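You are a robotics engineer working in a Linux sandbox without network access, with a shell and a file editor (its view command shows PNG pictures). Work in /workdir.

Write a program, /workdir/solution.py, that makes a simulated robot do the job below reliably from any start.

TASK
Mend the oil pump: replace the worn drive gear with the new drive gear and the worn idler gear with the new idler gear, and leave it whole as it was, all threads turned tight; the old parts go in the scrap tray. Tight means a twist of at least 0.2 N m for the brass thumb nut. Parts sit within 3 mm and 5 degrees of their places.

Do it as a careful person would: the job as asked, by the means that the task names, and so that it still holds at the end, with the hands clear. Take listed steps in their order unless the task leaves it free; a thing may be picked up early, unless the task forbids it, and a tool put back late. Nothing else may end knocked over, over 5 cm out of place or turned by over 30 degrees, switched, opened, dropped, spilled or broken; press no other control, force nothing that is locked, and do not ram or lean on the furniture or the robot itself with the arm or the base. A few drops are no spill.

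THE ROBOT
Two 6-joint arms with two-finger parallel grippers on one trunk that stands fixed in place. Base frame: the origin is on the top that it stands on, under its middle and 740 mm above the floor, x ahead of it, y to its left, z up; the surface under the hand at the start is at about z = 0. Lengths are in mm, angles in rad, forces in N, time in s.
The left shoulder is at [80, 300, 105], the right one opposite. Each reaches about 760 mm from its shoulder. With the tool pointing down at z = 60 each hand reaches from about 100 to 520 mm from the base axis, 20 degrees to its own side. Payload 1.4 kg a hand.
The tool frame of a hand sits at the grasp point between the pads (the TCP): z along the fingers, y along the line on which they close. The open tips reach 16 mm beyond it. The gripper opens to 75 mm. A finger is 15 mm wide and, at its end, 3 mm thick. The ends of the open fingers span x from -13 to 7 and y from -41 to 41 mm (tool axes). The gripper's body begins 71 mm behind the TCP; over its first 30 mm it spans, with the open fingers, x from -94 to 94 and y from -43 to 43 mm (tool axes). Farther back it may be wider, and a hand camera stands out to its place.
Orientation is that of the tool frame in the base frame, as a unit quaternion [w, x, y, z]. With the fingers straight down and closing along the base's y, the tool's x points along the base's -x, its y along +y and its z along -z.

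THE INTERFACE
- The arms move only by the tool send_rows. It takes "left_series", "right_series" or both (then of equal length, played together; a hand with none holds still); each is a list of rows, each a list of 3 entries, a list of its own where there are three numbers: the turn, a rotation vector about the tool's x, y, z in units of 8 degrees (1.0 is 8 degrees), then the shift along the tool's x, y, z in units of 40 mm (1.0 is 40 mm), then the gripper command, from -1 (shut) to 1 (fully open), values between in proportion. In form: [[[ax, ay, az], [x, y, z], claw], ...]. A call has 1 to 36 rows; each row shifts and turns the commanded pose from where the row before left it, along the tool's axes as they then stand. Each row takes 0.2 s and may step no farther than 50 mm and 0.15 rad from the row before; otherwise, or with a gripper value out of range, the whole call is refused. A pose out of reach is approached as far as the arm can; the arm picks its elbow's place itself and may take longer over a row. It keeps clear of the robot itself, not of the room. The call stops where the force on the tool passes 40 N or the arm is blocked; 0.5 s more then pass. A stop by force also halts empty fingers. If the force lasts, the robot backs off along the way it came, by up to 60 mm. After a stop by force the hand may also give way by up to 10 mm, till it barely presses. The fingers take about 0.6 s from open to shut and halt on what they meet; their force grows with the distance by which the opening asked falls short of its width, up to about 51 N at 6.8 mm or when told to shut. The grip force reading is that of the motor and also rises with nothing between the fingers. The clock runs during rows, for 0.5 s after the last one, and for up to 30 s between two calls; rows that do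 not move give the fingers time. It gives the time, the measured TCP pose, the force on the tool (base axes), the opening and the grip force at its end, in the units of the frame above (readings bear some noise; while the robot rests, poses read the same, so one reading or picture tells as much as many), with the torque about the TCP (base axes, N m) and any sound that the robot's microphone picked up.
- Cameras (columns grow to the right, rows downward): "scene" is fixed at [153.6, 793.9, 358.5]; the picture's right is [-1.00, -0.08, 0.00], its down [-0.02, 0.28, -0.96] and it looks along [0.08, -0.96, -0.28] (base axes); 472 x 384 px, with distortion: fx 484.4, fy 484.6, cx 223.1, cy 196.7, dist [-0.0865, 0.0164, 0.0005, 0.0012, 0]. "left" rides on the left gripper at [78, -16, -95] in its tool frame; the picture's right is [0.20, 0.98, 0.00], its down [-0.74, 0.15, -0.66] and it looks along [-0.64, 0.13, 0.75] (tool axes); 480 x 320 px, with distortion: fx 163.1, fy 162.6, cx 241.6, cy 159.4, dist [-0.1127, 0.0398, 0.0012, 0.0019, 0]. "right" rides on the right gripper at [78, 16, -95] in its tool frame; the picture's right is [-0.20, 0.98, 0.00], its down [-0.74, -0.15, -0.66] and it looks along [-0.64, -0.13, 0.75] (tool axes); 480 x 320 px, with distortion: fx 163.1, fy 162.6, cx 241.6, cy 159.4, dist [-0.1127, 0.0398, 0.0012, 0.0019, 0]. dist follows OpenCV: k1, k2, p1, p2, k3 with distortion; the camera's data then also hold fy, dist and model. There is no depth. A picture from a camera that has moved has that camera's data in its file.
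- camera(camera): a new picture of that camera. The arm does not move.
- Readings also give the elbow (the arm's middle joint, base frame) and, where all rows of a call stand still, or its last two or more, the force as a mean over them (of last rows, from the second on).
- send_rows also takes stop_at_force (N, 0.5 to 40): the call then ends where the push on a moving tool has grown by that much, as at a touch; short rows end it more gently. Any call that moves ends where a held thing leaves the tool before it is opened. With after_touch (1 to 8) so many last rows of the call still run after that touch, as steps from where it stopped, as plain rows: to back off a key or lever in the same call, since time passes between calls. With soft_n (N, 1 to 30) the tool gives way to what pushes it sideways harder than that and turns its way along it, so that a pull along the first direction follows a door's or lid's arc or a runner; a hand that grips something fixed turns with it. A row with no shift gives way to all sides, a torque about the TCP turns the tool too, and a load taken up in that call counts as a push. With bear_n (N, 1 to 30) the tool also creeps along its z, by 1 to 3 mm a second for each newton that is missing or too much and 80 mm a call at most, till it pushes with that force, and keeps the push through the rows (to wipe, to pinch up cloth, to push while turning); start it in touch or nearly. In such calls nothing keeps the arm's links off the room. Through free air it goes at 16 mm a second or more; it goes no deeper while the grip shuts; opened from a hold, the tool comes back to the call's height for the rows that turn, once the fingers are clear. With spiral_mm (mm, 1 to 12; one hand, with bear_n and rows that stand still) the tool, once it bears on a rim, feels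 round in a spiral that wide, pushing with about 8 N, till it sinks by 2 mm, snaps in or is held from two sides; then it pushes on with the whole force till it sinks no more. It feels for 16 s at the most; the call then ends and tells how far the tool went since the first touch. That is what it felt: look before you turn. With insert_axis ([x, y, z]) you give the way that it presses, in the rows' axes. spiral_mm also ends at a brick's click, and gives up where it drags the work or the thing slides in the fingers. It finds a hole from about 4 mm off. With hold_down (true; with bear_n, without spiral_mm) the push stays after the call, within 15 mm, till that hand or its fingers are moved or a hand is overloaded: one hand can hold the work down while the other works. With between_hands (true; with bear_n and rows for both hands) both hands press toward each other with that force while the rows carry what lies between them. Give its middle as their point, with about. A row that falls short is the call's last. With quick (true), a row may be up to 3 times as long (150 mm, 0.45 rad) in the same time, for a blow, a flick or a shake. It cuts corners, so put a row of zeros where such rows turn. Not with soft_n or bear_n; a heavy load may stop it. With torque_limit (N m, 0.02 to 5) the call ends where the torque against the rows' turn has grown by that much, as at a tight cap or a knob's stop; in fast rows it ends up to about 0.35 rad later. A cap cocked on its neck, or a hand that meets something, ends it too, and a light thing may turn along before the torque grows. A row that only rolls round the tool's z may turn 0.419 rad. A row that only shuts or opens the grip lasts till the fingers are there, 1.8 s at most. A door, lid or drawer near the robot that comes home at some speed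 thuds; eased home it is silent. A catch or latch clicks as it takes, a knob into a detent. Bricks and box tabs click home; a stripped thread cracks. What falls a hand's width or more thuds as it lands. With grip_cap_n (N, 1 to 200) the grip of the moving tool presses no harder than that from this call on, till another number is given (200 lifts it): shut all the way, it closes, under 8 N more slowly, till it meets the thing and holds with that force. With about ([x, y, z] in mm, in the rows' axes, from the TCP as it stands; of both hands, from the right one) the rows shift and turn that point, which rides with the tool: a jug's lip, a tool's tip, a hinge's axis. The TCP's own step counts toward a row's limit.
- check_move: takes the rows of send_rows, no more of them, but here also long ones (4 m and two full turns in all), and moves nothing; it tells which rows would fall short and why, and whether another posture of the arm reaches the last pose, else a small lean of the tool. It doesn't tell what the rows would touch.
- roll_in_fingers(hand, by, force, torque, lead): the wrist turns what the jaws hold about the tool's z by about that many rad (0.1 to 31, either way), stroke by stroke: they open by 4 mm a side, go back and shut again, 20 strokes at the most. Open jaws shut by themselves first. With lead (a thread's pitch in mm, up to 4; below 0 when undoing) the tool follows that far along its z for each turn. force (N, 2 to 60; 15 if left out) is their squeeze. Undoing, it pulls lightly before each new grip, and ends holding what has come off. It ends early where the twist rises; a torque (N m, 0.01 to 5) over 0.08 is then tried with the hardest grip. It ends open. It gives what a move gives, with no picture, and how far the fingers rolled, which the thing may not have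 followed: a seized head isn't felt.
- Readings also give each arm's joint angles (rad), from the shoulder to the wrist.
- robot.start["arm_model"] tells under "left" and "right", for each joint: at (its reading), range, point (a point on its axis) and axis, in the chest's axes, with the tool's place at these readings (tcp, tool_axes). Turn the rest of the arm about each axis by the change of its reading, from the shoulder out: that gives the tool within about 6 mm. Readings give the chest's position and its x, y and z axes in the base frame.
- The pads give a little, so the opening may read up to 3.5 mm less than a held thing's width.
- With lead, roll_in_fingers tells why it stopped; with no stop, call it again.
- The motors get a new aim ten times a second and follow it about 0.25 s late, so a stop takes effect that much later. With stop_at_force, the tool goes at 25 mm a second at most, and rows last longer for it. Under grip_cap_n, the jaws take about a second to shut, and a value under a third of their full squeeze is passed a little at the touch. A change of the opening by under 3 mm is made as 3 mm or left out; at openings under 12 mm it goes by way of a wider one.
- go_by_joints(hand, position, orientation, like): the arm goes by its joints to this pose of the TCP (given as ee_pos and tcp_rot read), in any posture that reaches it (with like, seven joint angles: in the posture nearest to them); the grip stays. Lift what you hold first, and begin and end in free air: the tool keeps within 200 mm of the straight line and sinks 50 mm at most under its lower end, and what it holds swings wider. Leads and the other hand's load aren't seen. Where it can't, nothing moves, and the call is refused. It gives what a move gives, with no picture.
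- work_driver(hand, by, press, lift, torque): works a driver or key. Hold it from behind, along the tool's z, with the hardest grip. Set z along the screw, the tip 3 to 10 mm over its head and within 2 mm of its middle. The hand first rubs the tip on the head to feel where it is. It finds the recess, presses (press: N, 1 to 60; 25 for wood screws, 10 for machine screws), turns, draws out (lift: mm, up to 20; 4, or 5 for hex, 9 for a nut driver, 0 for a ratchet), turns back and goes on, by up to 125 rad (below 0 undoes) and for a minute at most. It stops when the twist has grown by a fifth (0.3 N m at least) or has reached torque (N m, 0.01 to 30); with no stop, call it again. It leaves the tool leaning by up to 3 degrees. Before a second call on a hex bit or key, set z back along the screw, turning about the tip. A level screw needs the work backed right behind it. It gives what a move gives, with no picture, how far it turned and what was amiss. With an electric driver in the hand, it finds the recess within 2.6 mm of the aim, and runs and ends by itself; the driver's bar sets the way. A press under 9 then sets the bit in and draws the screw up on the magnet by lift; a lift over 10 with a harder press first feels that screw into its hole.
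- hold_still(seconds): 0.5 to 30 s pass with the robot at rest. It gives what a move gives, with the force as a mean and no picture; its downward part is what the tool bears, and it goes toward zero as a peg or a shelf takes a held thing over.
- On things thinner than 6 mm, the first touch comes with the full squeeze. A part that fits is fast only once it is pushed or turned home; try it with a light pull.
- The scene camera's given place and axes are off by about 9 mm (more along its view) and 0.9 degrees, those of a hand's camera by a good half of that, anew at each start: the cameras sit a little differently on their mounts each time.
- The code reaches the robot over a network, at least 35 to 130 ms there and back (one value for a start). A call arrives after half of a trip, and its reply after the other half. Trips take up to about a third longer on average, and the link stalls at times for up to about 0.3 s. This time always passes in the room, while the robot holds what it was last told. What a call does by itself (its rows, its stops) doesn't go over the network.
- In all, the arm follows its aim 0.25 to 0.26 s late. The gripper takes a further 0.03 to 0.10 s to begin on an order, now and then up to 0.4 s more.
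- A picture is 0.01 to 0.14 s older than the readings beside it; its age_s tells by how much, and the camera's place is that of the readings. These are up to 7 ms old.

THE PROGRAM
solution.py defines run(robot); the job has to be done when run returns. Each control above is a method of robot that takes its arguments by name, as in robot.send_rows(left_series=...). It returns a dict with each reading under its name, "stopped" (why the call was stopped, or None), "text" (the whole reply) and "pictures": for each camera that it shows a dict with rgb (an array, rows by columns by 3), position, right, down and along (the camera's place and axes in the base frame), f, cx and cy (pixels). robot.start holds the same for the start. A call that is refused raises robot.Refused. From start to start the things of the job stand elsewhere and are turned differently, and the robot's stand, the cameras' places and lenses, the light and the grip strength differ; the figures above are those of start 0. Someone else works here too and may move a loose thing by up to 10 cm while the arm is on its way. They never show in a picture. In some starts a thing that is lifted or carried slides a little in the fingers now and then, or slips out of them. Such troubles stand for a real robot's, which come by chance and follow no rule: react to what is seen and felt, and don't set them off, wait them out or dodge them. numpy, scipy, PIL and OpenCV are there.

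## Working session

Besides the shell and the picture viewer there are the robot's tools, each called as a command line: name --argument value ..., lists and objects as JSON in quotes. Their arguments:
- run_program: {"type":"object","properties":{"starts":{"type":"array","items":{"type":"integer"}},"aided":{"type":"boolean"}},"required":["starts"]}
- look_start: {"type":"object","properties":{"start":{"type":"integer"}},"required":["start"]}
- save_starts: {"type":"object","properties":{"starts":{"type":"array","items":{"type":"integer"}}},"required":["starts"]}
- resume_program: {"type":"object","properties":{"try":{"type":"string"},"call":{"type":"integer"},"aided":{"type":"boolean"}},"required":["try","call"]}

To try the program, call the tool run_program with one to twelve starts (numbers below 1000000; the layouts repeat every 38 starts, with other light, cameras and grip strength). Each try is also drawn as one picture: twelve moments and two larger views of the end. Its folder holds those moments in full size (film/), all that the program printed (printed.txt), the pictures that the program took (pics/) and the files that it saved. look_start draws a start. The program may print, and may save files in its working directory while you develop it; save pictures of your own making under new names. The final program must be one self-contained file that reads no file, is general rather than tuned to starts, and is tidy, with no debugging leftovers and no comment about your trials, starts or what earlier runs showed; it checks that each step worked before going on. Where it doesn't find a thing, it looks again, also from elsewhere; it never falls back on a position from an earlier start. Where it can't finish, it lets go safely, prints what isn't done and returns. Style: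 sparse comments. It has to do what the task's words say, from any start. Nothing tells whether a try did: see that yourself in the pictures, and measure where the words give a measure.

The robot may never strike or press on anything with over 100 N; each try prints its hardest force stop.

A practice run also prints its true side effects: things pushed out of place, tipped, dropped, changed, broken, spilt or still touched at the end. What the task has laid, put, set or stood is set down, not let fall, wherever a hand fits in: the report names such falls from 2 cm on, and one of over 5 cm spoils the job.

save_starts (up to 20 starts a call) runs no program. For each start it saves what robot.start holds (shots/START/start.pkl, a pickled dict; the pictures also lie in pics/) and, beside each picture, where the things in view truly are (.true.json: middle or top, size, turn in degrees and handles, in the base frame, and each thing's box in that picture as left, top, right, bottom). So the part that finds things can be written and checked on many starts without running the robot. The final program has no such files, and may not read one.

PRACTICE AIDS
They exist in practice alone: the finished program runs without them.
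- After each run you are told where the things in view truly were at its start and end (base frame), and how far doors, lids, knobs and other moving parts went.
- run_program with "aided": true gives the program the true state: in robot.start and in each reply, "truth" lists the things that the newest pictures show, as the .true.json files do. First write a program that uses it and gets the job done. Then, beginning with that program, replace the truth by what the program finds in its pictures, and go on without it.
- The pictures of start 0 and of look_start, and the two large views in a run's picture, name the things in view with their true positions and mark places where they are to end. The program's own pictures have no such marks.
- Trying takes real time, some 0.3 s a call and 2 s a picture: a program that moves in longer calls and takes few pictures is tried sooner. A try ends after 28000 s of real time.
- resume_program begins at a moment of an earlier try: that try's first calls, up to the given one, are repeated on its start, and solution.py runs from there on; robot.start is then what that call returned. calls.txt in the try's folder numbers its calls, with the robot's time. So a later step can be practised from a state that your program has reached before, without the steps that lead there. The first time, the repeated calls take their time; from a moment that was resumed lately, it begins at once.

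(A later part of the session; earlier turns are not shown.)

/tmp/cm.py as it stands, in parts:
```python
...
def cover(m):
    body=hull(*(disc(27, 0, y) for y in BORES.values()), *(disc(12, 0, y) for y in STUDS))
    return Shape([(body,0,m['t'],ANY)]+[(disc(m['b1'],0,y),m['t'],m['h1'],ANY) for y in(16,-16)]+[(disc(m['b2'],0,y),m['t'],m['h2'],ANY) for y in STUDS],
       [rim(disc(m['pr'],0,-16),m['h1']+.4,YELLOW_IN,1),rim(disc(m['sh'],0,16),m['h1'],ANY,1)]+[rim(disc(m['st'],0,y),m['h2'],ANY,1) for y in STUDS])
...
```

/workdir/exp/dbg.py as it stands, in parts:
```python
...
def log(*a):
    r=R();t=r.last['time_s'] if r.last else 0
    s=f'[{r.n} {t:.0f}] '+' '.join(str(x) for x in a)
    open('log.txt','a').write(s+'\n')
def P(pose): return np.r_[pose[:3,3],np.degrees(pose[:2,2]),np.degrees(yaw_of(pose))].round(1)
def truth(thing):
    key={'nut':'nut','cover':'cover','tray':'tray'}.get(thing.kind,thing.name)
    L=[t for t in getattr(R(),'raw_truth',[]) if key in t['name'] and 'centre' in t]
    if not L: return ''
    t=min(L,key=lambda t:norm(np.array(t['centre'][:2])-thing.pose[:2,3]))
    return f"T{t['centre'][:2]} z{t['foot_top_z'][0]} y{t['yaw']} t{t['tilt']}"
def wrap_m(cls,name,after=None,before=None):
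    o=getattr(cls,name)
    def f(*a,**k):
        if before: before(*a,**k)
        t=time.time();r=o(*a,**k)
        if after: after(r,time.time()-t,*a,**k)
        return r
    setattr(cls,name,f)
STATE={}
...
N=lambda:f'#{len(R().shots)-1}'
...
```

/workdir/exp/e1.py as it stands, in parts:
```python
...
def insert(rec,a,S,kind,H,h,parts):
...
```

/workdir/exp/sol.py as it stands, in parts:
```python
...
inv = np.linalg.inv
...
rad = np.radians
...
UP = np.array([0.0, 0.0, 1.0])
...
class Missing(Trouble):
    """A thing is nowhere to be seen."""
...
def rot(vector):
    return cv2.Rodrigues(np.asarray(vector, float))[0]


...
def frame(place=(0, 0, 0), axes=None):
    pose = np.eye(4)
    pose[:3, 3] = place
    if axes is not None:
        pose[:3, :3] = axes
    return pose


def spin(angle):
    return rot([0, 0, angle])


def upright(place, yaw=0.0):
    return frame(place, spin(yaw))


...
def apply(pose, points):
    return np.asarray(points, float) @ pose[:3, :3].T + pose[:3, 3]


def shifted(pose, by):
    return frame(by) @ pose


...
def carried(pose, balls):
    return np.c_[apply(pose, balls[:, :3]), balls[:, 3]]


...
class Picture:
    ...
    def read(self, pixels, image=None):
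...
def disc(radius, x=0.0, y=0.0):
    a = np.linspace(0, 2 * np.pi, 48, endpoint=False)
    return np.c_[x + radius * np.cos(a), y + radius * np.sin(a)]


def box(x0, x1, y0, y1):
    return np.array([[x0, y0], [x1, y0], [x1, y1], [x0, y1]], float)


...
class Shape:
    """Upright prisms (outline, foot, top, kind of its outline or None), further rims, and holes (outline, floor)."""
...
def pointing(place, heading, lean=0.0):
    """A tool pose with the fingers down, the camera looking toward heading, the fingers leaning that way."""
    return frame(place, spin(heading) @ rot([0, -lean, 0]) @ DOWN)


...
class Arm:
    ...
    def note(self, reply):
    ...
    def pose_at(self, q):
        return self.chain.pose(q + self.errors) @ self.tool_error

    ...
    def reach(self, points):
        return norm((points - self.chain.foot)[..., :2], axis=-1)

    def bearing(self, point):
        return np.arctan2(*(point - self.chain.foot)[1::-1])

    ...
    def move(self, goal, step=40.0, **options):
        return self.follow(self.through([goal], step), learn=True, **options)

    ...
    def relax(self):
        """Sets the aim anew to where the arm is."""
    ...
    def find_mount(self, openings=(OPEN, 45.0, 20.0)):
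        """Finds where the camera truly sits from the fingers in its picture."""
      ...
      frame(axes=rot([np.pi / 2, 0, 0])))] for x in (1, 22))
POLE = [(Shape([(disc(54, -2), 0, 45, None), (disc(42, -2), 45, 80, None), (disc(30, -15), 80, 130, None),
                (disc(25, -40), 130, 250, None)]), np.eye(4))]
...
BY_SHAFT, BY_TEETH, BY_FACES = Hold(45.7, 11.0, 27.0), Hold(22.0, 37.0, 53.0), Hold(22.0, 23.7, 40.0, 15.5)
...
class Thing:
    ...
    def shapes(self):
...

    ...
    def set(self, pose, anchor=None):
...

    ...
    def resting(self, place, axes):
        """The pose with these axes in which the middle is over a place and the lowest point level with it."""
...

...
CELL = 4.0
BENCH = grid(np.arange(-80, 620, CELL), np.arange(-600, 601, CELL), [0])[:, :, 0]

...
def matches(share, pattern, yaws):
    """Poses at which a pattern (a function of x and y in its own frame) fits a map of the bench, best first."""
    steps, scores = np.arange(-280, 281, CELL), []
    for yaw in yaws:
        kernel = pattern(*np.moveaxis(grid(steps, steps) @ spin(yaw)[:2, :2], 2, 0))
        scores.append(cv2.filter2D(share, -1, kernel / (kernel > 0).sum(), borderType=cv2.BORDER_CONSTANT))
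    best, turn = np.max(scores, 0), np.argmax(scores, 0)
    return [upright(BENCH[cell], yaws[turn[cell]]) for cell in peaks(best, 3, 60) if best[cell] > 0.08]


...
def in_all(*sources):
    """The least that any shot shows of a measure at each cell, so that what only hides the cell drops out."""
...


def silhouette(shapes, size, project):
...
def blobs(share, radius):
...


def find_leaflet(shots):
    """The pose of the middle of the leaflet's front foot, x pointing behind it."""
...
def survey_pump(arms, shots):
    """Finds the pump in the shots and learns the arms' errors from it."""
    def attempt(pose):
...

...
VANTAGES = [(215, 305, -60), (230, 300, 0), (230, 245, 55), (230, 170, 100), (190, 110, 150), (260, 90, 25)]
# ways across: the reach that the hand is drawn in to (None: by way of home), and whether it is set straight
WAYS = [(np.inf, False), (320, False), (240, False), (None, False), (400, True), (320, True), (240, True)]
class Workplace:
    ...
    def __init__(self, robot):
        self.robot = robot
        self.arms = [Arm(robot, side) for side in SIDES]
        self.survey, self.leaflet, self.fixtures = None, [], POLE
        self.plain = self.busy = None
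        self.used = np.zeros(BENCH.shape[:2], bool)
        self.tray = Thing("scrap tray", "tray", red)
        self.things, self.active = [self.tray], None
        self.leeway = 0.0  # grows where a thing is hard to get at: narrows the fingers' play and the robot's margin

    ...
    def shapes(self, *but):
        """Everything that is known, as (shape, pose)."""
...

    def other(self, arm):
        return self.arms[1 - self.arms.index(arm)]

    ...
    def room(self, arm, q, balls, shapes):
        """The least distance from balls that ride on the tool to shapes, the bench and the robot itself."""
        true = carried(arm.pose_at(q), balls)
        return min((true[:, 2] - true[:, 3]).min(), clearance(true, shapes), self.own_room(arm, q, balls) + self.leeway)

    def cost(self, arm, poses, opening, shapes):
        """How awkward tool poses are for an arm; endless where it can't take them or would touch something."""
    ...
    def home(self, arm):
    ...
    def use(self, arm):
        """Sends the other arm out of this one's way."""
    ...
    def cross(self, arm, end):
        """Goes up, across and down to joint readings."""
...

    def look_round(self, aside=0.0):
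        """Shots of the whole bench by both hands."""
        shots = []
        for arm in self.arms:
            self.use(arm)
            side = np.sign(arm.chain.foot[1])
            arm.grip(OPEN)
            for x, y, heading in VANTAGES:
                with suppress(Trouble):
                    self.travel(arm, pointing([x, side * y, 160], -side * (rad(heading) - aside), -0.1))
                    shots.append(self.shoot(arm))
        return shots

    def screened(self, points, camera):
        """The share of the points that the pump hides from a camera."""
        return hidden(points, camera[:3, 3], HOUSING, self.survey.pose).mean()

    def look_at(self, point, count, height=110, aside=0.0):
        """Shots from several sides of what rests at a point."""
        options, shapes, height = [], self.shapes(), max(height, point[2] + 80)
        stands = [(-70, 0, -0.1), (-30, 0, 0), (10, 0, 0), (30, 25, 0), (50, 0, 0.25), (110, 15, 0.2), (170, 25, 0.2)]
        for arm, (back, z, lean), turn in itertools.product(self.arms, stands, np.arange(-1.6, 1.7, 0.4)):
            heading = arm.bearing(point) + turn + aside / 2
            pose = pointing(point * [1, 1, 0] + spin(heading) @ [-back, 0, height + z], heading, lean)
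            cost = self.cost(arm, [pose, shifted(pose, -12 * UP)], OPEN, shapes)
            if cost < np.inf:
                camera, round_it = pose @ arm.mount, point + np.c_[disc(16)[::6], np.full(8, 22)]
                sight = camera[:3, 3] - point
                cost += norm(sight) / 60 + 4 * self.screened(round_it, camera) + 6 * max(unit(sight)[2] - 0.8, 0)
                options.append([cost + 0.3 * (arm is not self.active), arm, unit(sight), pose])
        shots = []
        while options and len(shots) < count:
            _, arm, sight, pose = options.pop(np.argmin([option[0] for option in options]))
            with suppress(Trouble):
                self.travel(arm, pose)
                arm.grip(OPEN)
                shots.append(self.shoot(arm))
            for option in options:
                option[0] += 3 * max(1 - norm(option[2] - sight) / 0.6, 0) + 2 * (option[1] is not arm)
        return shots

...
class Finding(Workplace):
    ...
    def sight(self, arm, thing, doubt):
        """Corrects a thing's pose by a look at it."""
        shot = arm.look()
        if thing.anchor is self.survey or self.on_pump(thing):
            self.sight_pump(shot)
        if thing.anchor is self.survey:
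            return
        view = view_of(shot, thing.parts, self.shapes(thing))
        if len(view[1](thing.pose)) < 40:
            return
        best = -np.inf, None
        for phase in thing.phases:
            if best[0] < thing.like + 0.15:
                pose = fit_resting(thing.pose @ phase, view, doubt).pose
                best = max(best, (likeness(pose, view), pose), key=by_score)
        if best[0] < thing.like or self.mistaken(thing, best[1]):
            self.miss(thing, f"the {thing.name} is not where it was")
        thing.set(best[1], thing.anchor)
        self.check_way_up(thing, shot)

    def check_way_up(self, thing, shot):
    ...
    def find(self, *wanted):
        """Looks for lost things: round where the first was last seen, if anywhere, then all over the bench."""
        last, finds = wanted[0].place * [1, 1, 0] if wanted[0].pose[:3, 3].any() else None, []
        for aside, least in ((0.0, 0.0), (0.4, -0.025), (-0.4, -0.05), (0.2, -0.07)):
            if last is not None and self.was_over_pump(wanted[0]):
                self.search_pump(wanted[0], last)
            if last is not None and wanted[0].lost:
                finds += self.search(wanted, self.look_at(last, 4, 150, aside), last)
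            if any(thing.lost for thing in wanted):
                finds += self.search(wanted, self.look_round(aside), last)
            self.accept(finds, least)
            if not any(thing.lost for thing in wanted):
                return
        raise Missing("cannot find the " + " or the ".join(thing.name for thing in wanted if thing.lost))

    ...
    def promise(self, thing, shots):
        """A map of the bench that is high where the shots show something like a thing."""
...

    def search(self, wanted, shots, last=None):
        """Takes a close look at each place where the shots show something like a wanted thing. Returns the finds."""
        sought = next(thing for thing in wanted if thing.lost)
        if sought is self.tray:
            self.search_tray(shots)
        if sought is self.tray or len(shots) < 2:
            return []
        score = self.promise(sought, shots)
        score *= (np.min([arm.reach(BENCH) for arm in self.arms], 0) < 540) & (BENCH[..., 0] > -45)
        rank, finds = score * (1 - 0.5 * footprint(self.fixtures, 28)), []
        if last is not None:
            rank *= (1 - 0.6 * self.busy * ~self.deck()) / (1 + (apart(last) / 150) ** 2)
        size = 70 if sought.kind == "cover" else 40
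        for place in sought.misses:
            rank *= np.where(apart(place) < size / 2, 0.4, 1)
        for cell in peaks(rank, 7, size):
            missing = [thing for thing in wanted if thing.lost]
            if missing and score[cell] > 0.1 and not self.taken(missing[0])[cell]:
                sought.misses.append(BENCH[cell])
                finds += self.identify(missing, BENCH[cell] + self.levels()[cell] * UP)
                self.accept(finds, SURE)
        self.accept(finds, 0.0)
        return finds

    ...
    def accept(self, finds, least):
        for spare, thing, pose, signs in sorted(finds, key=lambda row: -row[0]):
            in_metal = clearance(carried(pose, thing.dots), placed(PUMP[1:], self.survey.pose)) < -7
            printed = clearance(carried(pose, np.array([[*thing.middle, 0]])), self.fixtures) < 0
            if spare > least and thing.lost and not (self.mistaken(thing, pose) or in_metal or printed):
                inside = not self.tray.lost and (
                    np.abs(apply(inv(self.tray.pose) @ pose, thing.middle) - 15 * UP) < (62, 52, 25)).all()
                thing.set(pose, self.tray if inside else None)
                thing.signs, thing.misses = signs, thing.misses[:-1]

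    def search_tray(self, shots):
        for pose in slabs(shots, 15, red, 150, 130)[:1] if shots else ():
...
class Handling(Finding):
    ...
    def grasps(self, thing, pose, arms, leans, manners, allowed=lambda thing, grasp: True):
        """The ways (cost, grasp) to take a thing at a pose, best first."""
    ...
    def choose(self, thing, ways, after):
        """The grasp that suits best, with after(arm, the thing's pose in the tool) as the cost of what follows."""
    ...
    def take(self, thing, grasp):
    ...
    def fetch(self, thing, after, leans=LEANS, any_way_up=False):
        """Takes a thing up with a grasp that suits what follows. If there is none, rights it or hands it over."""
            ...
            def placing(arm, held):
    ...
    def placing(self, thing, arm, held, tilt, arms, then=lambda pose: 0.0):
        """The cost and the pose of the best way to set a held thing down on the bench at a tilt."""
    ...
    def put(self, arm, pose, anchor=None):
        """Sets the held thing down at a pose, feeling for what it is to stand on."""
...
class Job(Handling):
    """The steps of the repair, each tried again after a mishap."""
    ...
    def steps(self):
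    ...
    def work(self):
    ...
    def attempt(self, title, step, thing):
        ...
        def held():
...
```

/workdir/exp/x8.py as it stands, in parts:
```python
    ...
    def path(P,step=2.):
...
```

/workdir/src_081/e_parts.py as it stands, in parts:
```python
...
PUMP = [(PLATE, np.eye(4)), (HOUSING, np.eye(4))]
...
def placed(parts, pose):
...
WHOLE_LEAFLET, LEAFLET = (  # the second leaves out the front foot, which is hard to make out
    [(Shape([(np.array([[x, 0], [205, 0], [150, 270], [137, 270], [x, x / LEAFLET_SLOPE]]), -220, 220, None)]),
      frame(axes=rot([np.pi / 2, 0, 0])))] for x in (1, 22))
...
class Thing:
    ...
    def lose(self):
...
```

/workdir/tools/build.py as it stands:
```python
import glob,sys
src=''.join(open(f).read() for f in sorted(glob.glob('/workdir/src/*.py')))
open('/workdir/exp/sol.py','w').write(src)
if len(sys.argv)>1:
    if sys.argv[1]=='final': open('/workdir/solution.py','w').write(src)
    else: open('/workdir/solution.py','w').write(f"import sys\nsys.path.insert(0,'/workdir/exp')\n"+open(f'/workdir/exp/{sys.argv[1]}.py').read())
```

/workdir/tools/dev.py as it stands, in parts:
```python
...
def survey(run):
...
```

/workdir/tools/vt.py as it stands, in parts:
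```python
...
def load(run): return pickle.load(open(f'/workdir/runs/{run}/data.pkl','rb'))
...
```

```bash
cd /workdir; cat tools/ed.py; python3 - <<'E'
import sys;sys.path.insert(0,'tools')
def sub(f,a,b):
    p=f'/workdir/src/{f}.py';s=open(p).read();assert s.count(a)==1,(f,a,s.count(a));open(p,'w').write(s.replace(a,b))
sub('f_search','np.arange(-80, 620, CELL)','np.arange(-80, 840, CELL)')
sub('f_search','''    steps, scores = np.arange(-280, 281, CELL), []
''','''    share, steps, scores = share * (BENCH[..., 0] < 620), np.arange(-280, 281, CELL), []
''')
sub('e_parts','''POLE = [(Shape''','''BOARD = Shape([(box(0, 40, -700, 700), 0, 110, None)], spacing=50.0)
POLE = [(Shape''')
sub('g_shop','''# ways across''','''FAR_VANTAGES = [(480, 500, -10), (480, 480, 40), (520, 400, 0), (520, 300, 10), (500, 210, 25)]
# ways across''')
sub('g_shop','self.survey, self.leaflet, self.fixtures = None, [], POLE','self.survey, self.leaflet, self.board, self.fixtures = None, [], [], POLE')
sub('g_shop','''    def other(self, arm):''','''    def mind_board(self, points):
        """What has rolled far may lie against the bench's back board."""
        if points[:, 0].max() > 570:
            self.board = [(BOARD, frame([points[:, 0].max() + 1, 0, 0]))]

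    def other(self, arm):''')
sub('g_shop','''        true = carried(arm.pose_at(q), balls)
''','''        true, shapes = carried(arm.pose_at(q), balls), shapes + self.board
''')
sub('g_shop','''    def look_round(self, aside=0.0):
        """Shots of the whole bench by both hands."""''','''    def look_round(self, aside=0.0, vantages=VANTAGES, lean=-0.1):
        """Shots of the bench by both hands."""''')
sub('g_shop','for x, y, heading in VANTAGES:','for x, y, heading in vantages:')
sub('g_shop','(rad(heading) - aside), -0.1))','(rad(heading) - aside), lean))')
sub('g_shop','''    def screened(self''','''    def look_far(self, aside):
        """Shots of the back of the bench, as far as the leaflet doesn't hide it."""
        shots = self.look_round(aside / 2, FAR_VANTAGES, 0.5)
        for shot in shots:
            shot.free *= ~silhouette(self.fixtures, shot.size[::-1], shot.project)
        return shots

    def screened(self''')
sub('g_shop','''        for arm, (back, z, lean), turn in itertools.product(self.arms, stands, np.arange(-1.6, 1.7, 0.4)):
            heading = arm.bearing(point) + turn + aside / 2
            pose = pointing(point * [1, 1, 0] + spin(heading) @ [-back, 0, height + z], heading, lean)
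''','''        stretch = np.clip((min(arm.reach(point) for arm in self.arms) - 500) / 230, 0, 0.75)
        round_it = point + np.c_[disc(16)[::6], np.full(8, 22)]
        self.mind_board(round_it)
        for arm, (back, z, lean), turn in itertools.product(self.arms, stands, np.arange(-1.6, 1.7, 0.4)):
            heading, stand = arm.bearing(point) + turn + aside / 2, [-back, 0, height + z + 30 * stretch]
            pose = pointing(point * [1, 1, 0] + spin(heading) @ stand, heading, lean + stretch)
''')
sub('g_shop','camera, round_it = pose @ arm.mount, point + np.c_[disc(16)[::6], np.full(8, 22)]','camera = pose @ arm.mount')
sub('h_finding','''        thing.set(best[1], thing.anchor)
        self.check_way_up''','''        thing.set(best[1], thing.anchor)
        self.mind_board(apply(thing.pose, thing.cloud))
        self.check_way_up''')
sub('h_finding','''            self.accept(finds, least)
            if not any''','''            if any(thing.lost for thing in wanted) and last is not None and aside > 0:
                finds += self.search(wanted, self.look_far(aside), reaches=(520, 740))
            self.accept(finds, least)
            if not any''')
sub('h_finding','def search(self, wanted, shots, last=None):','def search(self, wanted, shots, last=None, reaches=(0, 540)):')
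sub('h_finding','''        score = self.promise(sought, shots)
        score *= (np.min([arm.reach(BENCH) for arm in self.arms], 0) < 540) & (BENCH[..., 0] > -45)
''','''        reach = np.min([arm.reach(BENCH) for arm in self.arms], 0)
        score = self.promise(sought, shots) * (reach.clip(*reaches) == reach) * (BENCH[..., 0] > -45)
''')
sub('h_finding','''                thing.signs, thing.misses = signs, thing.misses[:-1]
''','''                thing.signs, thing.misses = signs, thing.misses[:-1]
                self.mind_board(apply(pose, thing.cloud))
''')
E
python3 tools/build.py; awk 'length>120' exp/sol.py; ls shots | tr '\n' ' ' | tail -c 200; sed -n 1,45p src/c_shapes.py
```

```text
def sub(p,a,b,n=1):
    p='/workdir/'+p;s=open(p).read();assert s.count(a)>=1,(p,a);open(p,'w').write(s.replace(a,b) if n==0 else s.replace(a,b,n))
def between(p,a,b,new):
    p='/workdir/'+p;s=open(p).read();i=s.index(a);j=s.index(b,i) if b else len(s);open(p,'w').write(s[:i]+new+s[j:])
0 1 10 1015 1018 1020 1022 1037 1041 1050 1054 1057 1058 1062 1066 1071 1072 1075 1076 1081 11 12 13 14 15 16 17 18 19 2 20 21 22 23 24 25 26 27 28 29 3 30 31 32 33 34 35 36 37 4 5 6 7 8 9 
# ---------------------------------------------------------------- shapes

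def disc(radius, x=0.0, y=0.0):
    a = np.linspace(0, 2 * np.pi, 48, endpoint=False)
    return np.c_[x + radius * np.cos(a), y + radius * np.sin(a)]


def box(x0, x1, y0, y1):
    return np.array([[x0, y0], [x1, y0], [x1, y1], [x0, y1]], float)


def hull(*outlines):
    return cv2.convexHull(np.vstack(outlines).astype(np.float32))[:, 0].astype(float)


def rim(outline, z, kind=ANY, spacing=2.0):
    closed = np.vstack([outline, outline[:1]])
    return Edges.line(np.c_[closed, np.full(len(closed), z)], None, kind, spacing)


class Shape:
    """Upright prisms (outline, foot, top, kind of its outline or None), further rims, and holes (outline, floor)."""

    GRID = 0.25

    def __init__(self, prisms, rims=(), holes=(), spacing=1.5):
        self.prisms, self.rims = prisms, list(rims)
        self.ends = [(rim(outline, z, kind, spacing), outward) for outline, foot, top, kind in prisms
                     if kind is not None for z, outward in ((top, 1), (foot, -1))]
        self.solids = [(rim(hull(outline), 0, spacing=6), foot, top) for outline, foot, top, _ in prisms]
        self.hollows = [(rim(outline, 0, spacing=6), floor) for outline, floor in holes]
        self.cloud = np.vstack([side.points + z * UP for side, *ends in self.solids for z in ends])
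        corners = np.vstack([p[0] for p in prisms])
        self.low = np.r_[corners.min(0) - 2, min(p[1] for p in prisms)]
        self.high = np.r_[corners.max(0) + 2, max(p[2] for p in prisms)]
        cells = tuple(np.ceil((self.high - self.low)[1::-1] / self.GRID).astype(int) + 1)
        self.foot, self.top = np.full(cells, 1e3, np.float32), np.full(cells, -1e3, np.float32)
        for outline, foot, top, _ in prisms:
            inside = self.raster(outline)
            self.foot[inside] = np.minimum(self.foot[inside], foot)
            self.top[inside] = np.maximum(self.top[inside], top)
        for outline, floor in holes:
            inside = self.raster(outline)
            self.top[inside] = np.minimum(self.top[inside], floor)
```

save_starts --starts '[1120]'

```text
shots/1120: start.pkl, pics/000_scene.true.json, pics/000_right.true.json, pics/000_left.true.json
```

```bash
cd /workdir; sed -i 's/0, 110, None)\], spacing=50.0)/0, 110, None)])/' src/e_parts.py; grep -n BOARD src/e_parts.py; sed -n 302,311p runs/084_start1120/calls.txt >/dev/null; python3 - <<'E'
L=open('/workdir/runs/084_start1120/calls.txt').read().split('\n')
import glob
ps=sorted(int(f.split('/')[-1].split('_')[0]) for f in glob.glob('/workdir/runs/084_start1120/pics/*.png'))[3:]
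cs=[l for l in L if 'camera' in l]
for p,c in zip(ps,cs):
    if 296<=p<=313: print(p,c)
print(len(ps),len(cs),L[-2])
E
cat > exp/y_far.py <<'E'
from dbg import *
wrap_m(Finding,'identify',before=lambda j,w,place:log(' identify',place))
wrap_m(Workplace,'look_far',lambda r,t,j,a:log(' look far',N(),len(r)))
@guarded
def run(rec):
    rec.start=pickle.load(open('/workdir/shots/1120/start.pkl','rb'))
    j=Job(rec);STATE['job']=j;r=rec.hold_still(seconds=.5)
    for a in j.arms: a.note(r);a.goal=a.q;a.opening=a.width;a.relax()
    for a in j.arms:
        a.move(shifted(a.pose,(190-a.pose[2,3])*UP));a.move(pointing([250,a.chain.foot[1],160],0,-0.1))
    for a in j.arms: j.use(a);print(a.find_mount())
    shots=j.look_round();sol.CLOSED=PUMP;j.survey=survey_pump(j.arms,shots);print(P(j.survey.pose))
    j.leaflet=find_leaflet(shots);j.fixtures=POLE+placed(LEAFLET,j.leaflet[0]);print(P(j.leaflet[0]))
    j.plain=(in_all(shots,2,texture)<0.45)&(in_all(shots,2,colour)<0.5);j.busy=blobs(in_all(shots,15,texture),14)
    j.search([j.tray],shots)
    for n,p in zip(j.nuts,([112,-7],[262,-212])): n.set(upright([*p,0]))
    for n,p in zip(j.worn,([216,-390],[273,-354])): n.set(upright([*p,4]),j.tray)
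    j.new[1].set(upright([138,143,0]));j.cover.set(upright([353,-164,0]));j.cover.lose();j.find(j.cover)
    j.new[0].set(upright([250,30,90]));j.new[0].lose()
    STATE['k']=5;steps=j.steps()[6:7];j.steps=lambda:steps
    Job.__getstate__=lambda s:{k:v for k,v in s.__dict__.items() if k!='steps'}
    j.work()
E
python3 tools/build.py y_far
```

```text
61:BOARD = Shape([(box(0, 40, -700, 700), 0, 110, None)])
297 256 527.3 s camera
299 258 529.6 s camera
302 261 533.4 s camera
310 269 545.3 s camera
313 272 550.4 s camera
461 461 1483 4863.8 s send_rows
```

resume_program --try "084_start1120" --call 268 --aided true

```text
start 1120: the program ran to its end; ended at 2103 s after 567 calls; force stops 0; side effects: none; picture: runs/086_start1120/film.png
truly, at the start (base frame, mm): new drive gear middle [357.0, 137.0, 34.0], turned 42.0 degrees; new idler gear middle [138.0, 143.0, 25.0], turned -23.0 degrees; pump cover middle [220.0, -50.0, 79.0], turned -90.0 degrees; brass thumb nut middle [220.0, 12.0, 95.0], turned -90.0 degrees; brass thumb nut middle [220.0, -112.0, 95.0], turned -90.0 degrees; worn drive gear middle [220.0, -34.0, 69.0], turned -90.0 degrees; scrap tray top [244.0, -373.0, 4.0], turned -112.0 degrees; leaflet middle [545.0, -166.0, 133.0], turned -76.0 degrees; scrap tray middle [244.0, -373.0, 15.0], turned -112.0 degrees
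truly, at the end (base frame, mm): new drive gear middle [220.0, -34.0, 69.0], turned -18.0 degrees; new idler gear middle [138.0, 143.0, 25.0], turned -23.0 degrees; pump cover middle [353.0, -164.0, 9.0], turned -105.0 degrees; brass thumb nut middle [112.0, -7.0, 8.0], turned -104.0 degrees; brass thumb nut middle [262.0, -212.0, 8.0], turned -99.0 degrees; worn drive gear middle [216.0, -390.0, 38.0], turned 132.0 degrees; worn idler gear middle [273.0, -354.0, 29.0], turned -84.0 degrees; scrap tray top [244.0, -373.0, 4.0], turned -112.0 degrees; scrap tray middle [244.0, -373.0, 15.0], turned -112.0 degrees; exhaust valve box middle [-40.0, -450.0, 14.0], turned -96.0 degrees
0.9842250592531042
0.9519901295925709
[227.1 -46.6   0.    0.    0.    2.4]
[ 448. -176.    0.    0.    0.   12.]
The pump is mended.
```

```bash
cd /workdir; cp exp/final_081.py solution.py; sed -n '/look far/,$p' runs/086_start1120/log.txt | cut -c1-200 | head -70; grep -c identify runs/086_start1120/log.txt
```

```text
[457 1854]  look far #155 10
[457 1854]  identify [660. 252.   0.]
[467 1874]   judge #158 new drive gear [660. 248.   0.] 1 0.4s spare -0.26 [0.05 0.08 0.02] [650. 230.  16.] tilt 3 [-0.53 -0.48 -0.2  -0.22]
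[467 1874]   judge #158 new drive gear [660. 248.   0.] 12 10.0s spare 0.22 [0.48 0.39 0.49] [660. 219.  19.] tilt 91 [ 0.51 -0.13 -0.09 -0.17]
[467 1874]  FOUND [('new drive gear', array([660., 219.,  19.]), 91, 'NoneType', 'T[671.0, 207.0] z-1.0 y158.0 t90')]
[467 1874]  choose new drive gear None 0.0s
[467 1874]  choose new drive gear ('left', 0.0, -0.3, 37, 7, -0.7, 0) 2.7s
[470 1910]   sight #159 new drive gear 0.37 [652.5 196.   18.8  20.1  53.6  70.6] d [-0.3 -2.6 -0.4] T[671.0, 207.0] z-1.0 y158.0 t90
[473 1913]   sight #160 new drive gear 0.32 0.31 0.34 [653.1 194.7  17.6  20.3  53.5  59.9] d [ 0.6 -1.3 -1.2] T[671.0, 207.0] z-1.0 y158.0 t90
[475 1915]   sight #161 new drive gear 0.30 0.20 0.26 [653.7 195.9  16.   21.7  52.9  58.1] d [ 0.6  1.2 -1.6] T[671.0, 207.0] z-1.0 y158.0 t90
[476 1917]  closed new drive gear 35.0 [-2.6  0.2  9.9]
[478 1920]   held #162 0.30 0.31 0.18 0.21 [-24.2   0.1   9.2] d [-0.   0.2  0.2  0.   0.2  0. ] at [649.3 197.4  51.9  21.5  53.   59.6] w 35.0 T[666.0, 208.0] z32.0 y157.0 t90
[478 1920]  put left (array([329.8, 126.9,  18.2,  16.2,  54.9, 103.7]), 88)
[480 1927]   held #163 0.37 0.39 0.18 0.34 [-24.5  -0.1   9.5] d [-0.3 -0.2  0.3 -0.1  0.5  0.1] at [331.7 121.3  54.5  16.1  55.  103.5] w 35.0 T[343.0, 144.0] z27.0 y166.0 t86
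[482 1932]  let go [332.  123.4  18.   16.4  54.9 102.5] [-1.6 -1.8  5.5]
[497 1962]  identify [324. 144.   0.]
[506 1982]   judge #170 new drive gear [324. 144.   0.] 1 0.6s spare -0.22 [0.05 0.1  0.11] [325. 146.  18.] tilt 178 [-0.48 -0.64 -0.33 -0.44]
[506 1982]   judge #170 new drive gear [324. 144.   0.] 12 12.9s spare 0.12 [0.52 0.28 0.26] [326. 148.  13.] tilt 90 [ 0.31 -0.5  -0.14 -0.21]
[506 1982]  FOUND [('new drive gear', array([326., 148.,  13.]), 90, 'NoneType', 'T[330.0, 151.0] z0.0 y161.0 t90')]
[506 1982]  choose new drive gear ('left', 3.14, 0.6, 11, 0, 0, 0) 4.7s
[510 2016]   sight #171 new drive gear 0.33 0.36 [315.8 126.7  13.6  15.6  55.1 102.6] d [-3.6 -0.3  0.5] T[330.0, 151.0] z0.0 y161.0 t90
[513 2019]   sight #172 new drive gear 0.36 [315.2 125.   13.3  15.6  55.1 101.7] d [-0.6 -1.7 -0.3] T[330.0, 151.0] z0.0 y161.0 t90
[519 2026]   sight #173 new drive gear 0.47 [315.1 124.6  14.5  15.7  55.1 101. ] d [-0.2 -0.4  1.2] T[330.0, 150.0] z0.0 y161.0 t90
[520 2027]  closed new drive gear 11.2 [-1.1 -0.7  0.6]
[522 2030]   held #174 0.42 0.36 0.39 0.38 [39.5  0.1 32.5] d [ 3.2  0.1  0.1  0.6 -2.2  2. ] at [315.4 123.2  56.7  16.9  54.7  98. ] w 11.2 T[328.0, 148.0] z39.0 y162.0 t89
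[522 2030]  put left (array([324. , 100. ,   0. ,   0. ,   0. , -11.5]), 0)
[524 2037]   held #175 0.44 0.44 0.50 0.42 [40.2 -0.8 33.4] d [ 0.7 -0.8  0.9  9.1  3.5  2.5] at [318.  104.4  31.2   6.3  -1.  -20.7] w 11.2 T[319.0, 95.0] z33.0 y50.0 t2
[527 2042]  let go [330.4  95.4  -3.7  -1.7   1.3 -11.3] [-1.2  1.6  4.4]
[531 2046]   sight #176 new drive gear 0.63 [334.2  94.8  -1.8  -1.6   1.4  -8.8] d [ 3.3 -0.4  1. ] T[333.0, 87.0] z0.0 y60.0 t0
[531 2046]  choose new drive gear ('left', np.float64(5.89), 0.0, 11, 0, 0, 0) 0.2s
[534 2052]   sight #177 new drive gear 0.36 [335.2  95.3  -1.8  -1.6   1.4  -9.7] d [1.  0.5 0. ] T[333.0, 87.0] z0.0 y60.0 t0
[537 2055]   sight #178 new drive gear 0.44 [335.7  96.1  -2.   -1.5   1.2  -9.2] d [ 0.5  0.8 -0.2] T[333.0, 87.0] z0.0 y60.0 t0
[541 2060]   sight #179 new drive gear 0.46 [335.1  95.6  -1.9  -1.5   1.   -9.4] d [-0.7 -0.6  0.1] T[333.0, 87.0] z0.0 y60.0 t0
[542 2061]  closed new drive gear 11.2 [-0.2 -0.8 -0.4]
[544 2064]   held #180 0.14 0.42 0.23 0.15 [-2.8 -0.1 52.4] d [-0.2  0.1  0.1 -0.   0.2  0. ] at [337.5  95.   31.   -1.5   1.   -9.6] w 11.2 T[336.0, 87.0] z32.0 y60.0 t1
[544 2064]  sort False [array([ 1.6 , -1.33, -0.24, -0.7 ]), array([0., 0., 0., 0.])]
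[546 2069]   pump #181 0.89 [-0.4 -0.8 -2.2  0.3  0.  -0. ]
[546 2069]   held #181 0.18 0.40 0.22 0.14 [-2.8 -0.  52.6] d [-0.   0.1  0.1 -0.2  0.2  0. ] at [230.5 -35.2 111.9  -3.1   5.5 -88.1] w 11.2 T[220.0, -36.0] z110.0 y-18.0 t5
[549 2072]   pump #182 0.89 [-0.  -0.7 -0.1 -0.  -0.1 -0. ]
[549 2072]   held #182 0.18 0.44 0.29 0.21 [-2.8  0.  52.7] d [ 0.   0.1  0.1 -0.   0.2  0.1] at [227.7 -29.1  83.8  -0.7   1.  -87.7] w 11.2 T[220.0, -32.0] z85.0 y-18.0 t1
[551 2074]   pump #183 0.90 [ 0.3  0.   0.1  0.  -0.1 -0. ]
[551 2074]   held #183 0.20 0.43 0.30 0.23 [-2.9  0.1 52.8] d [-0.1  0.1  0.1 -0.1  0.  -0.2] at [228.3 -34.1  71.9  -0.5   5.7 -87.4] w 11.2 T[220.0, -34.0] z71.0 y-18.0 t4
[555 2080]    press [  1.2  -6.7  22.5  -0.2   6.3 -90. ] [ 0.6 -3.8 -0.2]
[556 2082]    press [ -0.4  -2.5  21.4   0.5   6.8 -90.5] [ 0.9 -3.6  0.1]
[557 2084]    press [ -2.7  -0.4  16.    0.4   0.7 -90.1] [-1.3  2.8 -3.1]
[558 2087]    press [ -0.8  -1.5  -2.5   0.4   0.7 -89.8] [-1.1 -0.1  6.6]
[560 2088]   pump #184 0.94 [ 0.7 -0.2  0.1 -0.1 -0.1  0.1]
[560 2088]   held #184 0.26 0.18 0.06 0.13 [-2.9  0.  52.7] d [ 0.  -0.1 -0.2 -0.1 -0.2  0.3] at [227.8 -31.3  34.1   0.3   1.1 -87.6] w 11.2 T[220.0, -34.0] z35.0 y-18.0 t1
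[560 2088]  let go [227.8 -31.3  34.1   0.3   1.1 -87.6] [ 0.5  0.2 -2.7]
[563 2092] STEP clear the hands
[567 2103] PRINT The pump is mended.
31
```

```bash
cd /workdir; cat > exp/y_far2.py <<'E'
from dbg import *
wrap_m(Finding,'identify',before=lambda j,w,place:log(' identify',place))
wrap_m(Workplace,'look_far',lambda r,t,j,a:log(' look far',N(),len(r)))
Job.TRIES=8
@guarded
def run(rec):
    j=Job(rec);STATE['job']=j;j.attempt(*j.steps()[0])
    rng=np.random.default_rng(int(abs(rec.start['left_ee_pos'][1])*10));g=j.new[rng.integers(2)];side=rng.choice([1,1,-1])
    def stage(_):
        if g.lost: j.find(g)
        if not g.tilted:
            arm=j.fetch(g,lambda a,h:j.placing(g,a,h,1.0,[a])[0],(0.4,));j.put(arm,j.placing(g,arm,g.local,1.0,j.arms if side<0 else [arm])[1]);g.lose();j.find(g)
        x=j.survey.pose[0,3]+425;edge=apply(j.leaflet[0],np.array([[0,side*220,0],[205,side*220,0.]]))[:,1]
        ys=sorted(side*((side*edge).max()+np.arange(60,330,30)),key=lambda y:rng.random())
        def far(arm,held):
            for y,roll,turn in itertools.product(ys,(.6,-.6,.8,-.8,.95,-.95),(np.pi/2,-np.pi/2)):
                if abs(y)>520: continue
                p=np.array([x,y,0]);axes=pointing(p,arm.bearing(p)*.6+turn)[:3,:3]@held[:3,:3]
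                pose=g.resting(p,rot(roll*axes[:,2])@axes)
                c=j.cost(arm,[shifted(pose@inv(held),z*UP) for z in (2,45)],60,j.shapes(g))
                if c<np.inf: return c,pose
            return np.inf,None
        ways=j.grasps(g,g.pose,j.arms,(0,),[(BY_TEETH,4,0,0)]);grasp=j.choose(g,ways,lambda a,h:far(a,h)[0])
        if not grasp: raise Missing('cannot stage')
        arm=j.take(g,grasp);j.put(arm,far(arm,g.local)[1]);print('staged',g.name,g.place,truth(g));j.cross(arm,j.home(arm))
    if not j.attempt('stage',stage,None): return
    g.set(upright([250,30,0]));g.lose();g.misses=[];j.board=[]
    for aside in (0.4,0.2):
        if g.lost: j.accept(j.search([g],j.look_far(aside),reaches=(520,740)),-0.025);print('far search',not g.lost,g.place)
    if not g.lost: print('fitted',j.attempt('fit',j.fit_gear,g))
    j.attempt('clear',j.withdraw,None)
E
python3 tools/build.py y_far2
```

```text
(no output)
```

run_program --starts '[0,1,2,3,4,5,6,7,8,9]' --aided true

```text
start 0: the program ran to its end; ended at 359 s after 121 calls; force stops 0; side effects: none; picture: runs/087_start0/film.png
truly, at the start (base frame, mm): new drive gear middle [261.0, 268.0, 34.0], turned -5.0 degrees; new idler gear middle [192.0, -234.0, 25.0], turned -59.0 degrees; pump cover middle [270.0, -100.0, 79.0], turned -90.0 degrees; brass thumb nut middle [270.0, -38.0, 95.0], turned -90.0 degrees; brass thumb nut middle [270.0, -162.0, 95.0], turned -90.0 degrees; worn drive gear middle [270.0, -84.0, 69.0], turned -90.0 degrees; scrap tray middle [203.0, -424.0, 15.0], turned -101.0 degrees; leaflet middle [521.0, -12.0, 133.0], turned -102.0 degrees
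truly, at the end (base frame, mm): new drive gear middle [269.0, 217.0, 19.0], turned -134.0 degrees; new idler gear middle [192.0, -234.0, 25.0], turned -59.0 degrees; exhaust valve box middle [10.0, -500.0, 14.0], turned -96.0 degrees; scrap tray middle [203.0, -424.0, 15.0], turned -101.0 degrees
Trying to stage: cannot stage

start 1: the program ran to its end; ended at 555 s after 205 calls; force stops 0; side effects: none; picture: runs/087_start1/film.png
truly, at the start (base frame, mm): new drive gear middle [348.0, 29.0, 34.0], turned -93.0 degrees; new idler gear middle [347.0, -171.0, 25.0], turned -96.0 degrees; pump cover middle [270.0, -100.0, 79.0], turned -90.0 degrees; brass thumb nut middle [270.0, -38.0, 95.0], turned -90.0 degrees; brass thumb nut middle [270.0, -162.0, 95.0], turned -90.0 degrees; worn drive gear middle [270.0, -84.0, 69.0], turned -90.0 degrees; scrap tray top [233.0, -331.0, 4.0], turned -60.0 degrees; scrap tray middle [233.0, -331.0, 15.0], turned -60.0 degrees; leaflet middle [545.0, 32.0, 133.0], turned -109.0 degrees
truly, at the end (base frame, mm): new drive gear middle [348.0, 29.0, 34.0], turned -93.0 degrees; new idler gear middle [367.0, -266.0, 18.0], turned -149.0 degrees; pump cover middle [270.0, -100.0, 79.0], turned -90.0 degrees; brass thumb nut middle [270.0, -38.0, 95.0], turned -90.0 degrees; brass thumb nut middle [270.0, -162.0, 95.0], turned -90.0 degrees; worn drive gear middle [270.0, -84.0, 69.0], turned -90.0 degrees; scrap tray top [233.0, -331.0, 4.0], turned -60.0 degrees; scrap tray middle [233.0, -331.0, 15.0], turned -60.0 degrees; leaflet middle [545.0, 32.0, 133.0], turned -109.0 degrees
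Trying to stage: cannot stage

start 2: the program ran to its end; ended at 1238 s after 434 calls; force stops 0; side effects: none; picture: runs/087_start2/film.png
truly, at the start (base frame, mm): new drive gear middle [85.0, 141.0, 34.0], turned 33.0 degrees; new idler gear middle [96.0, -9.0, 25.0], turned 140.0 degrees; pump cover middle [170.0, -150.0, 79.0], turned -90.0 degrees; brass thumb nut middle [170.0, -88.0, 95.0], turned -90.0 degrees; brass thumb nut middle [170.0, -212.0, 95.0], turned -90.0 degrees; worn drive gear middle [170.0, -134.0, 69.0], turned -90.0 degrees; scrap tray top [272.0, -419.0, 4.0], turned -53.0 degrees; scrap tray middle [272.0, -419.0, 15.0], turned -53.0 degrees; leaflet middle [408.0, -43.0, 133.0], turned -84.0 degrees
truly, at the end (base frame, mm): new drive gear middle [138.0, 61.0, 17.0], turned 77.0 degrees; new idler gear middle [96.0, -9.0, 25.0], turned 140.0 degrees; pump cover middle [170.0, -150.0, 79.0], turned -90.0 degrees; brass thumb nut middle [170.0, -88.0, 95.0], turned -90.0 degrees; brass thumb nut middle [170.0, -212.0, 95.0], turned -90.0 degrees; worn drive gear middle [170.0, -134.0, 69.0], turned -90.0 degrees; scrap tray top [272.0, -419.0, 4.0], turned -53.0 degrees; leaflet middle [408.0, -43.0, 133.0], turned -84.0 degrees; scrap tray middle [272.0, -419.0, 15.0], turned -53.0 degrees
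Trying to stage: the new drive gear slipped out
Trying to stage: the new drive gear is not where it was
Trying to stage: the new drive gear is not where it was
Trying to stage: cannot stage

start 3: the program ran to its end; ended at 323 s after 138 calls; force stops 0; side effects: none; picture: runs/087_start3/film.png
truly, at the start (base frame, mm): new drive gear middle [296.0, 327.0, 34.0], turned 125.0 degrees; new idler gear middle [44.0, 84.0, 25.0], turned 158.0 degrees; pump cover middle [220.0, -50.0, 79.0], turned -90.0 degrees; brass thumb nut middle [220.0, 12.0, 95.0], turned -90.0 degrees; brass thumb nut middle [220.0, -112.0, 95.0], turned -90.0 degrees; worn drive gear middle [220.0, -34.0, 69.0], turned -90.0 degrees; scrap tray top [356.0, -298.0, 4.0], turned -72.0 degrees; scrap tray middle [356.0, -298.0, 15.0], turned -72.0 degrees; leaflet middle [513.0, 37.0, 133.0], turned -90.0 degrees
truly, at the end (base frame, mm): new drive gear middle [296.0, 327.0, 34.0], turned 125.0 degrees; new idler gear middle [177.0, 119.0, 18.0], turned -42.0 degrees; pump cover middle [220.0, -50.0, 79.0], turned -90.0 degrees; brass thumb nut middle [220.0, 12.0, 95.0], turned -90.0 degrees; brass thumb nut middle [220.0, -112.0, 95.0], turned -90.0 degrees; worn drive gear middle [220.0, -34.0, 69.0], turned -90.0 degrees; scrap tray top [356.0, -298.0, 4.0], turned -72.0 degrees; scrap tray middle [356.0, -298.0, 15.0], turned -72.0 degrees; exhaust valve box middle [-40.0, -450.0, 14.0], turned -96.0 degrees; leaflet middle [513.0, 37.0, 133.0], turned -90.0 degrees
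Trying to stage: cannot stage

start 4: the program ran to its end; ended at 249 s after 115 calls; force stops 0; side effects: none; picture: runs/087_start4/film.png
truly, at the start (base frame, mm): new drive gear middle [445.0, -9.0, 34.0], turned -60.0 degrees; new idler gear middle [435.0, 191.0, 25.0], turned -113.0 degrees; pump cover middle [320.0, -150.0, 79.0], turned -90.0 degrees; brass thumb nut middle [320.0, -88.0, 95.0], turned -90.0 degrees; brass thumb nut middle [320.0, -212.0, 95.0], turned -90.0 degrees; worn drive gear middle [320.0, -134.0, 69.0], turned -90.0 degrees; scrap tray top [236.0, -354.0, 4.0], turned -88.0 degrees; scrap tray middle [236.0, -354.0, 15.0], turned -88.0 degrees; leaflet middle [616.0, -80.0, 133.0], turned -84.0 degrees; exhaust valve box middle [60.0, -550.0, 14.0], turned -96.0 degrees
truly, at the end (base frame, mm): new drive gear middle [445.0, -9.0, 34.0], turned -60.0 degrees; new idler gear middle [173.0, 2.0, 19.0], turned -59.0 degrees; pump cover middle [320.0, -150.0, 79.0], turned -90.0 degrees; brass thumb nut middle [320.0, -88.0, 95.0], turned -90.0 degrees; brass thumb nut middle [320.0, -212.0, 95.0], turned -90.0 degrees; scrap tray top [236.0, -354.0, 4.0], turned -88.0 degrees; scrap tray middle [236.0, -354.0, 15.0], turned -88.0 degrees; exhaust valve box middle [60.0, -550.0, 14.0], turned -96.0 degrees
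Trying to stage: cannot stage

start 5: the program ran to its end; ended at 332 s after 138 calls; force stops 0; side effects: none; picture: runs/087_start5/film.png
truly, at the start (base frame, mm): new drive gear middle [436.0, 199.0, 34.0], turned -85.0 degrees; new idler gear middle [208.0, -112.0, 25.0], turned 48.0 degrees; pump cover middle [320.0, -150.0, 79.0], turned -90.0 degrees; brass thumb nut middle [320.0, -88.0, 95.0], turned -90.0 degrees; brass thumb nut middle [320.0, -212.0, 95.0], turned -90.0 degrees; worn drive gear middle [320.0, -134.0, 69.0], turned -90.0 degrees; scrap tray top [252.0, -371.0, 4.0], turned -120.0 degrees; scrap tray middle [252.0, -371.0, 15.0], turned -120.0 degrees; leaflet middle [572.0, -133.0, 133.0], turned -70.0 degrees; exhaust valve box middle [60.0, -550.0, 14.0], turned -96.0 degrees
truly, at the end (base frame, mm): new drive gear middle [242.0, 7.0, 19.0], turned 113.0 degrees; new idler gear middle [208.0, -112.0, 25.0], turned 48.0 degrees; pump cover middle [320.0, -150.0, 79.0], turned -90.0 degrees; brass thumb nut middle [320.0, -88.0, 95.0], turned -90.0 degrees; brass thumb nut middle [320.0, -212.0, 95.0], turned -90.0 degrees; worn drive gear middle [320.0, -134.0, 69.0], turned -90.0 degrees; scrap tray top [252.0, -371.0, 4.0], turned -120.0 degrees; scrap tray middle [252.0, -371.0, 15.0], turned -120.0 degrees; exhaust valve box middle [60.0, -550.0, 14.0], turned -96.0 degrees; leaflet middle [572.0, -133.0, 133.0], turned -70.0 degrees
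Trying to stage: cannot stage

start 6: the program ran to its end; ended at 234 s after 110 calls; force stops 0; side effects: none; picture: runs/087_start6/film.png
truly, at the start (base frame, mm): new drive gear middle [214.0, 126.0, 34.0], turned -66.0 degrees; new idler gear middle [303.0, 17.0, 25.0], turned 162.0 degrees; pump cover middle [320.0, -150.0, 79.0], turned -90.0 degrees; brass thumb nut middle [320.0, -88.0, 95.0], turned -90.0 degrees; brass thumb nut middle [320.0, -212.0, 95.0], turned -90.0 degrees; worn drive gear middle [320.0, -134.0, 69.0], turned -90.0 degrees; scrap tray top [286.0, -469.0, 4.0], turned -113.0 degrees; leaflet middle [587.0, -204.0, 133.0], turned -111.0 degrees; scrap tray middle [286.0, -469.0, 15.0], turned -113.0 degrees; exhaust valve box middle [60.0, -550.0, 14.0], turned -96.0 degrees
truly, at the end (base frame, mm): new drive gear middle [186.0, 17.0, 19.0], turned -30.0 degrees; new idler gear middle [303.0, 17.0, 25.0], turned 162.0 degrees; pump cover middle [320.0, -150.0, 79.0], turned -90.0 degrees; brass thumb nut middle [320.0, -88.0, 95.0], turned -90.0 degrees; brass thumb nut middle [320.0, -212.0, 95.0], turned -90.0 degrees; worn drive gear middle [320.0, -134.0, 69.0], turned -90.0 degrees; scrap tray top [286.0, -469.0, 4.0], turned -113.0 degrees; scrap tray middle [286.0, -469.0, 15.0], turned -113.0 degrees; exhaust valve box middle [60.0, -550.0, 14.0], turned -96.0 degrees
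Trying to stage: cannot stage

start 7: the program ran to its end; ended at 143 s after 66 calls; force stops 0; side effects: none; picture: runs/087_start7/film.png
truly, at the start (base frame, mm): new drive gear middle [324.0, 87.0, 34.0], turned 92.0 degrees; new idler gear middle [97.0, 18.0, 25.0], turned 107.0 degrees; pump cover middle [170.0, -100.0, 79.0], turned -90.0 degrees; brass thumb nut middle [170.0, -38.0, 95.0], turned -90.0 degrees; brass thumb nut middle [170.0, -162.0, 95.0], turned -90.0 degrees; scrap tray top [255.0, -353.0, 4.0], turned -115.0 degrees; scrap tray middle [255.0, -353.0, 15.0], turned -115.0 degrees; leaflet middle [518.0, 8.0, 133.0], turned -98.0 degrees
truly, at the end (base frame, mm): new drive gear middle [308.0, 112.0, 17.0], turned 0.0 degrees; new idler gear middle [97.0, 18.0, 25.0], turned 107.0 degrees; pump cover middle [170.0, -100.0, 79.0], turned -90.0 degrees; brass thumb nut middle [170.0, -38.0, 95.0], turned -90.0 degrees; brass thumb nut middle [170.0, -162.0, 95.0], turned -90.0 degrees; scrap tray top [255.0, -353.0, 4.0], turned -115.0 degrees; scrap tray middle [255.0, -353.0, 15.0], turned -115.0 degrees; leaflet middle [518.0, 8.0, 133.0], turned -98.0 degrees; exhaust valve box middle [-90.0, -500.0, 14.0], turned -96.0 degrees
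Trying to stage: cannot stage

start 8: the program ran to its end; ended at 233 s after 105 calls; force stops 0; side effects: none; picture: runs/087_start8/film.png
truly, at the start (base frame, mm): new drive gear middle [318.0, 149.0, 39.0], turned 36.0 degrees; new idler gear middle [305.0, -190.0, 33.0], turned -163.0 degrees; pump cover middle [270.0, -100.0, 79.0], turned -90.0 degrees; brass thumb nut middle [270.0, -38.0, 95.0], turned -90.0 degrees; brass thumb nut middle [270.0, -162.0, 95.0], turned -90.0 degrees; worn drive gear middle [270.0, -84.0, 69.0], turned -90.0 degrees; scrap tray top [227.0, -405.0, 4.0], turned -73.0 degrees; scrap tray middle [227.0, -405.0, 15.0], turned -73.0 degrees; leaflet middle [574.0, -116.0, 133.0], turned -78.0 degrees
truly, at the end (base frame, mm): new drive gear middle [318.0, 149.0, 39.0], turned 36.0 degrees; new idler gear middle [324.0, -286.0, 18.0], turned -175.0 degrees; pump cover middle [270.0, -100.0, 79.0], turned -90.0 degrees; brass thumb nut middle [270.0, -38.0, 95.0], turned -90.0 degrees; brass thumb nut middle [270.0, -162.0, 95.0], turned -90.0 degrees; worn drive gear middle [270.0, -84.0, 69.0], turned -90.0 degrees; scrap tray top [227.0, -405.0, 4.0], turned -73.0 degrees; scrap tray middle [227.0, -405.0, 15.0], turned -73.0 degrees; leaflet middle [574.0, -116.0, 133.0], turned -78.0 degrees; exhaust valve box middle [10.0, -500.0, 14.0], turned -96.0 degrees
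Trying to stage: cannot stage

start 9: the program ran to its end; ended at 538 s after 203 calls; force stops 0; side effects: none; picture: runs/087_start9/film.png
truly, at the start (base frame, mm): new drive gear middle [262.0, 120.0, 34.0], turned -112.0 degrees; new idler gear middle [387.0, 12.0, 25.0], turned -4.0 degrees; pump cover middle [320.0, -100.0, 79.0], turned -90.0 degrees; brass thumb nut middle [320.0, -38.0, 95.0], turned -90.0 degrees; brass thumb nut middle [320.0, -162.0, 95.0], turned -90.0 degrees; worn drive gear middle [320.0, -84.0, 69.0], turned -90.0 degrees; scrap tray top [243.0, -336.0, 4.0], turned -83.0 degrees; scrap tray middle [243.0, -336.0, 15.0], turned -83.0 degrees; leaflet middle [578.0, -108.0, 133.0], turned -76.0 degrees; exhaust valve box middle [60.0, -500.0, 14.0], turned -96.0 degrees
truly, at the end (base frame, mm): new drive gear middle [262.0, 120.0, 34.0], turned -112.0 degrees; new idler gear middle [166.0, 17.0, 18.0], turned -88.0 degrees; pump cover middle [320.0, -100.0, 79.0], turned -90.0 degrees; brass thumb nut middle [320.0, -38.0, 95.0], turned -90.0 degrees; brass thumb nut middle [320.0, -162.0, 95.0], turned -90.0 degrees; worn drive gear middle [320.0, -84.0, 69.0], turned -90.0 degrees; scrap tray top [243.0, -336.0, 4.0], turned -83.0 degrees; scrap tray middle [243.0, -336.0, 15.0], turned -83.0 degrees; exhaust valve box middle [60.0, -500.0, 14.0], turned -96.0 degrees; leaflet middle [578.0, -108.0, 133.0], turned -76.0 degrees
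Trying to stage: cannot stage
```

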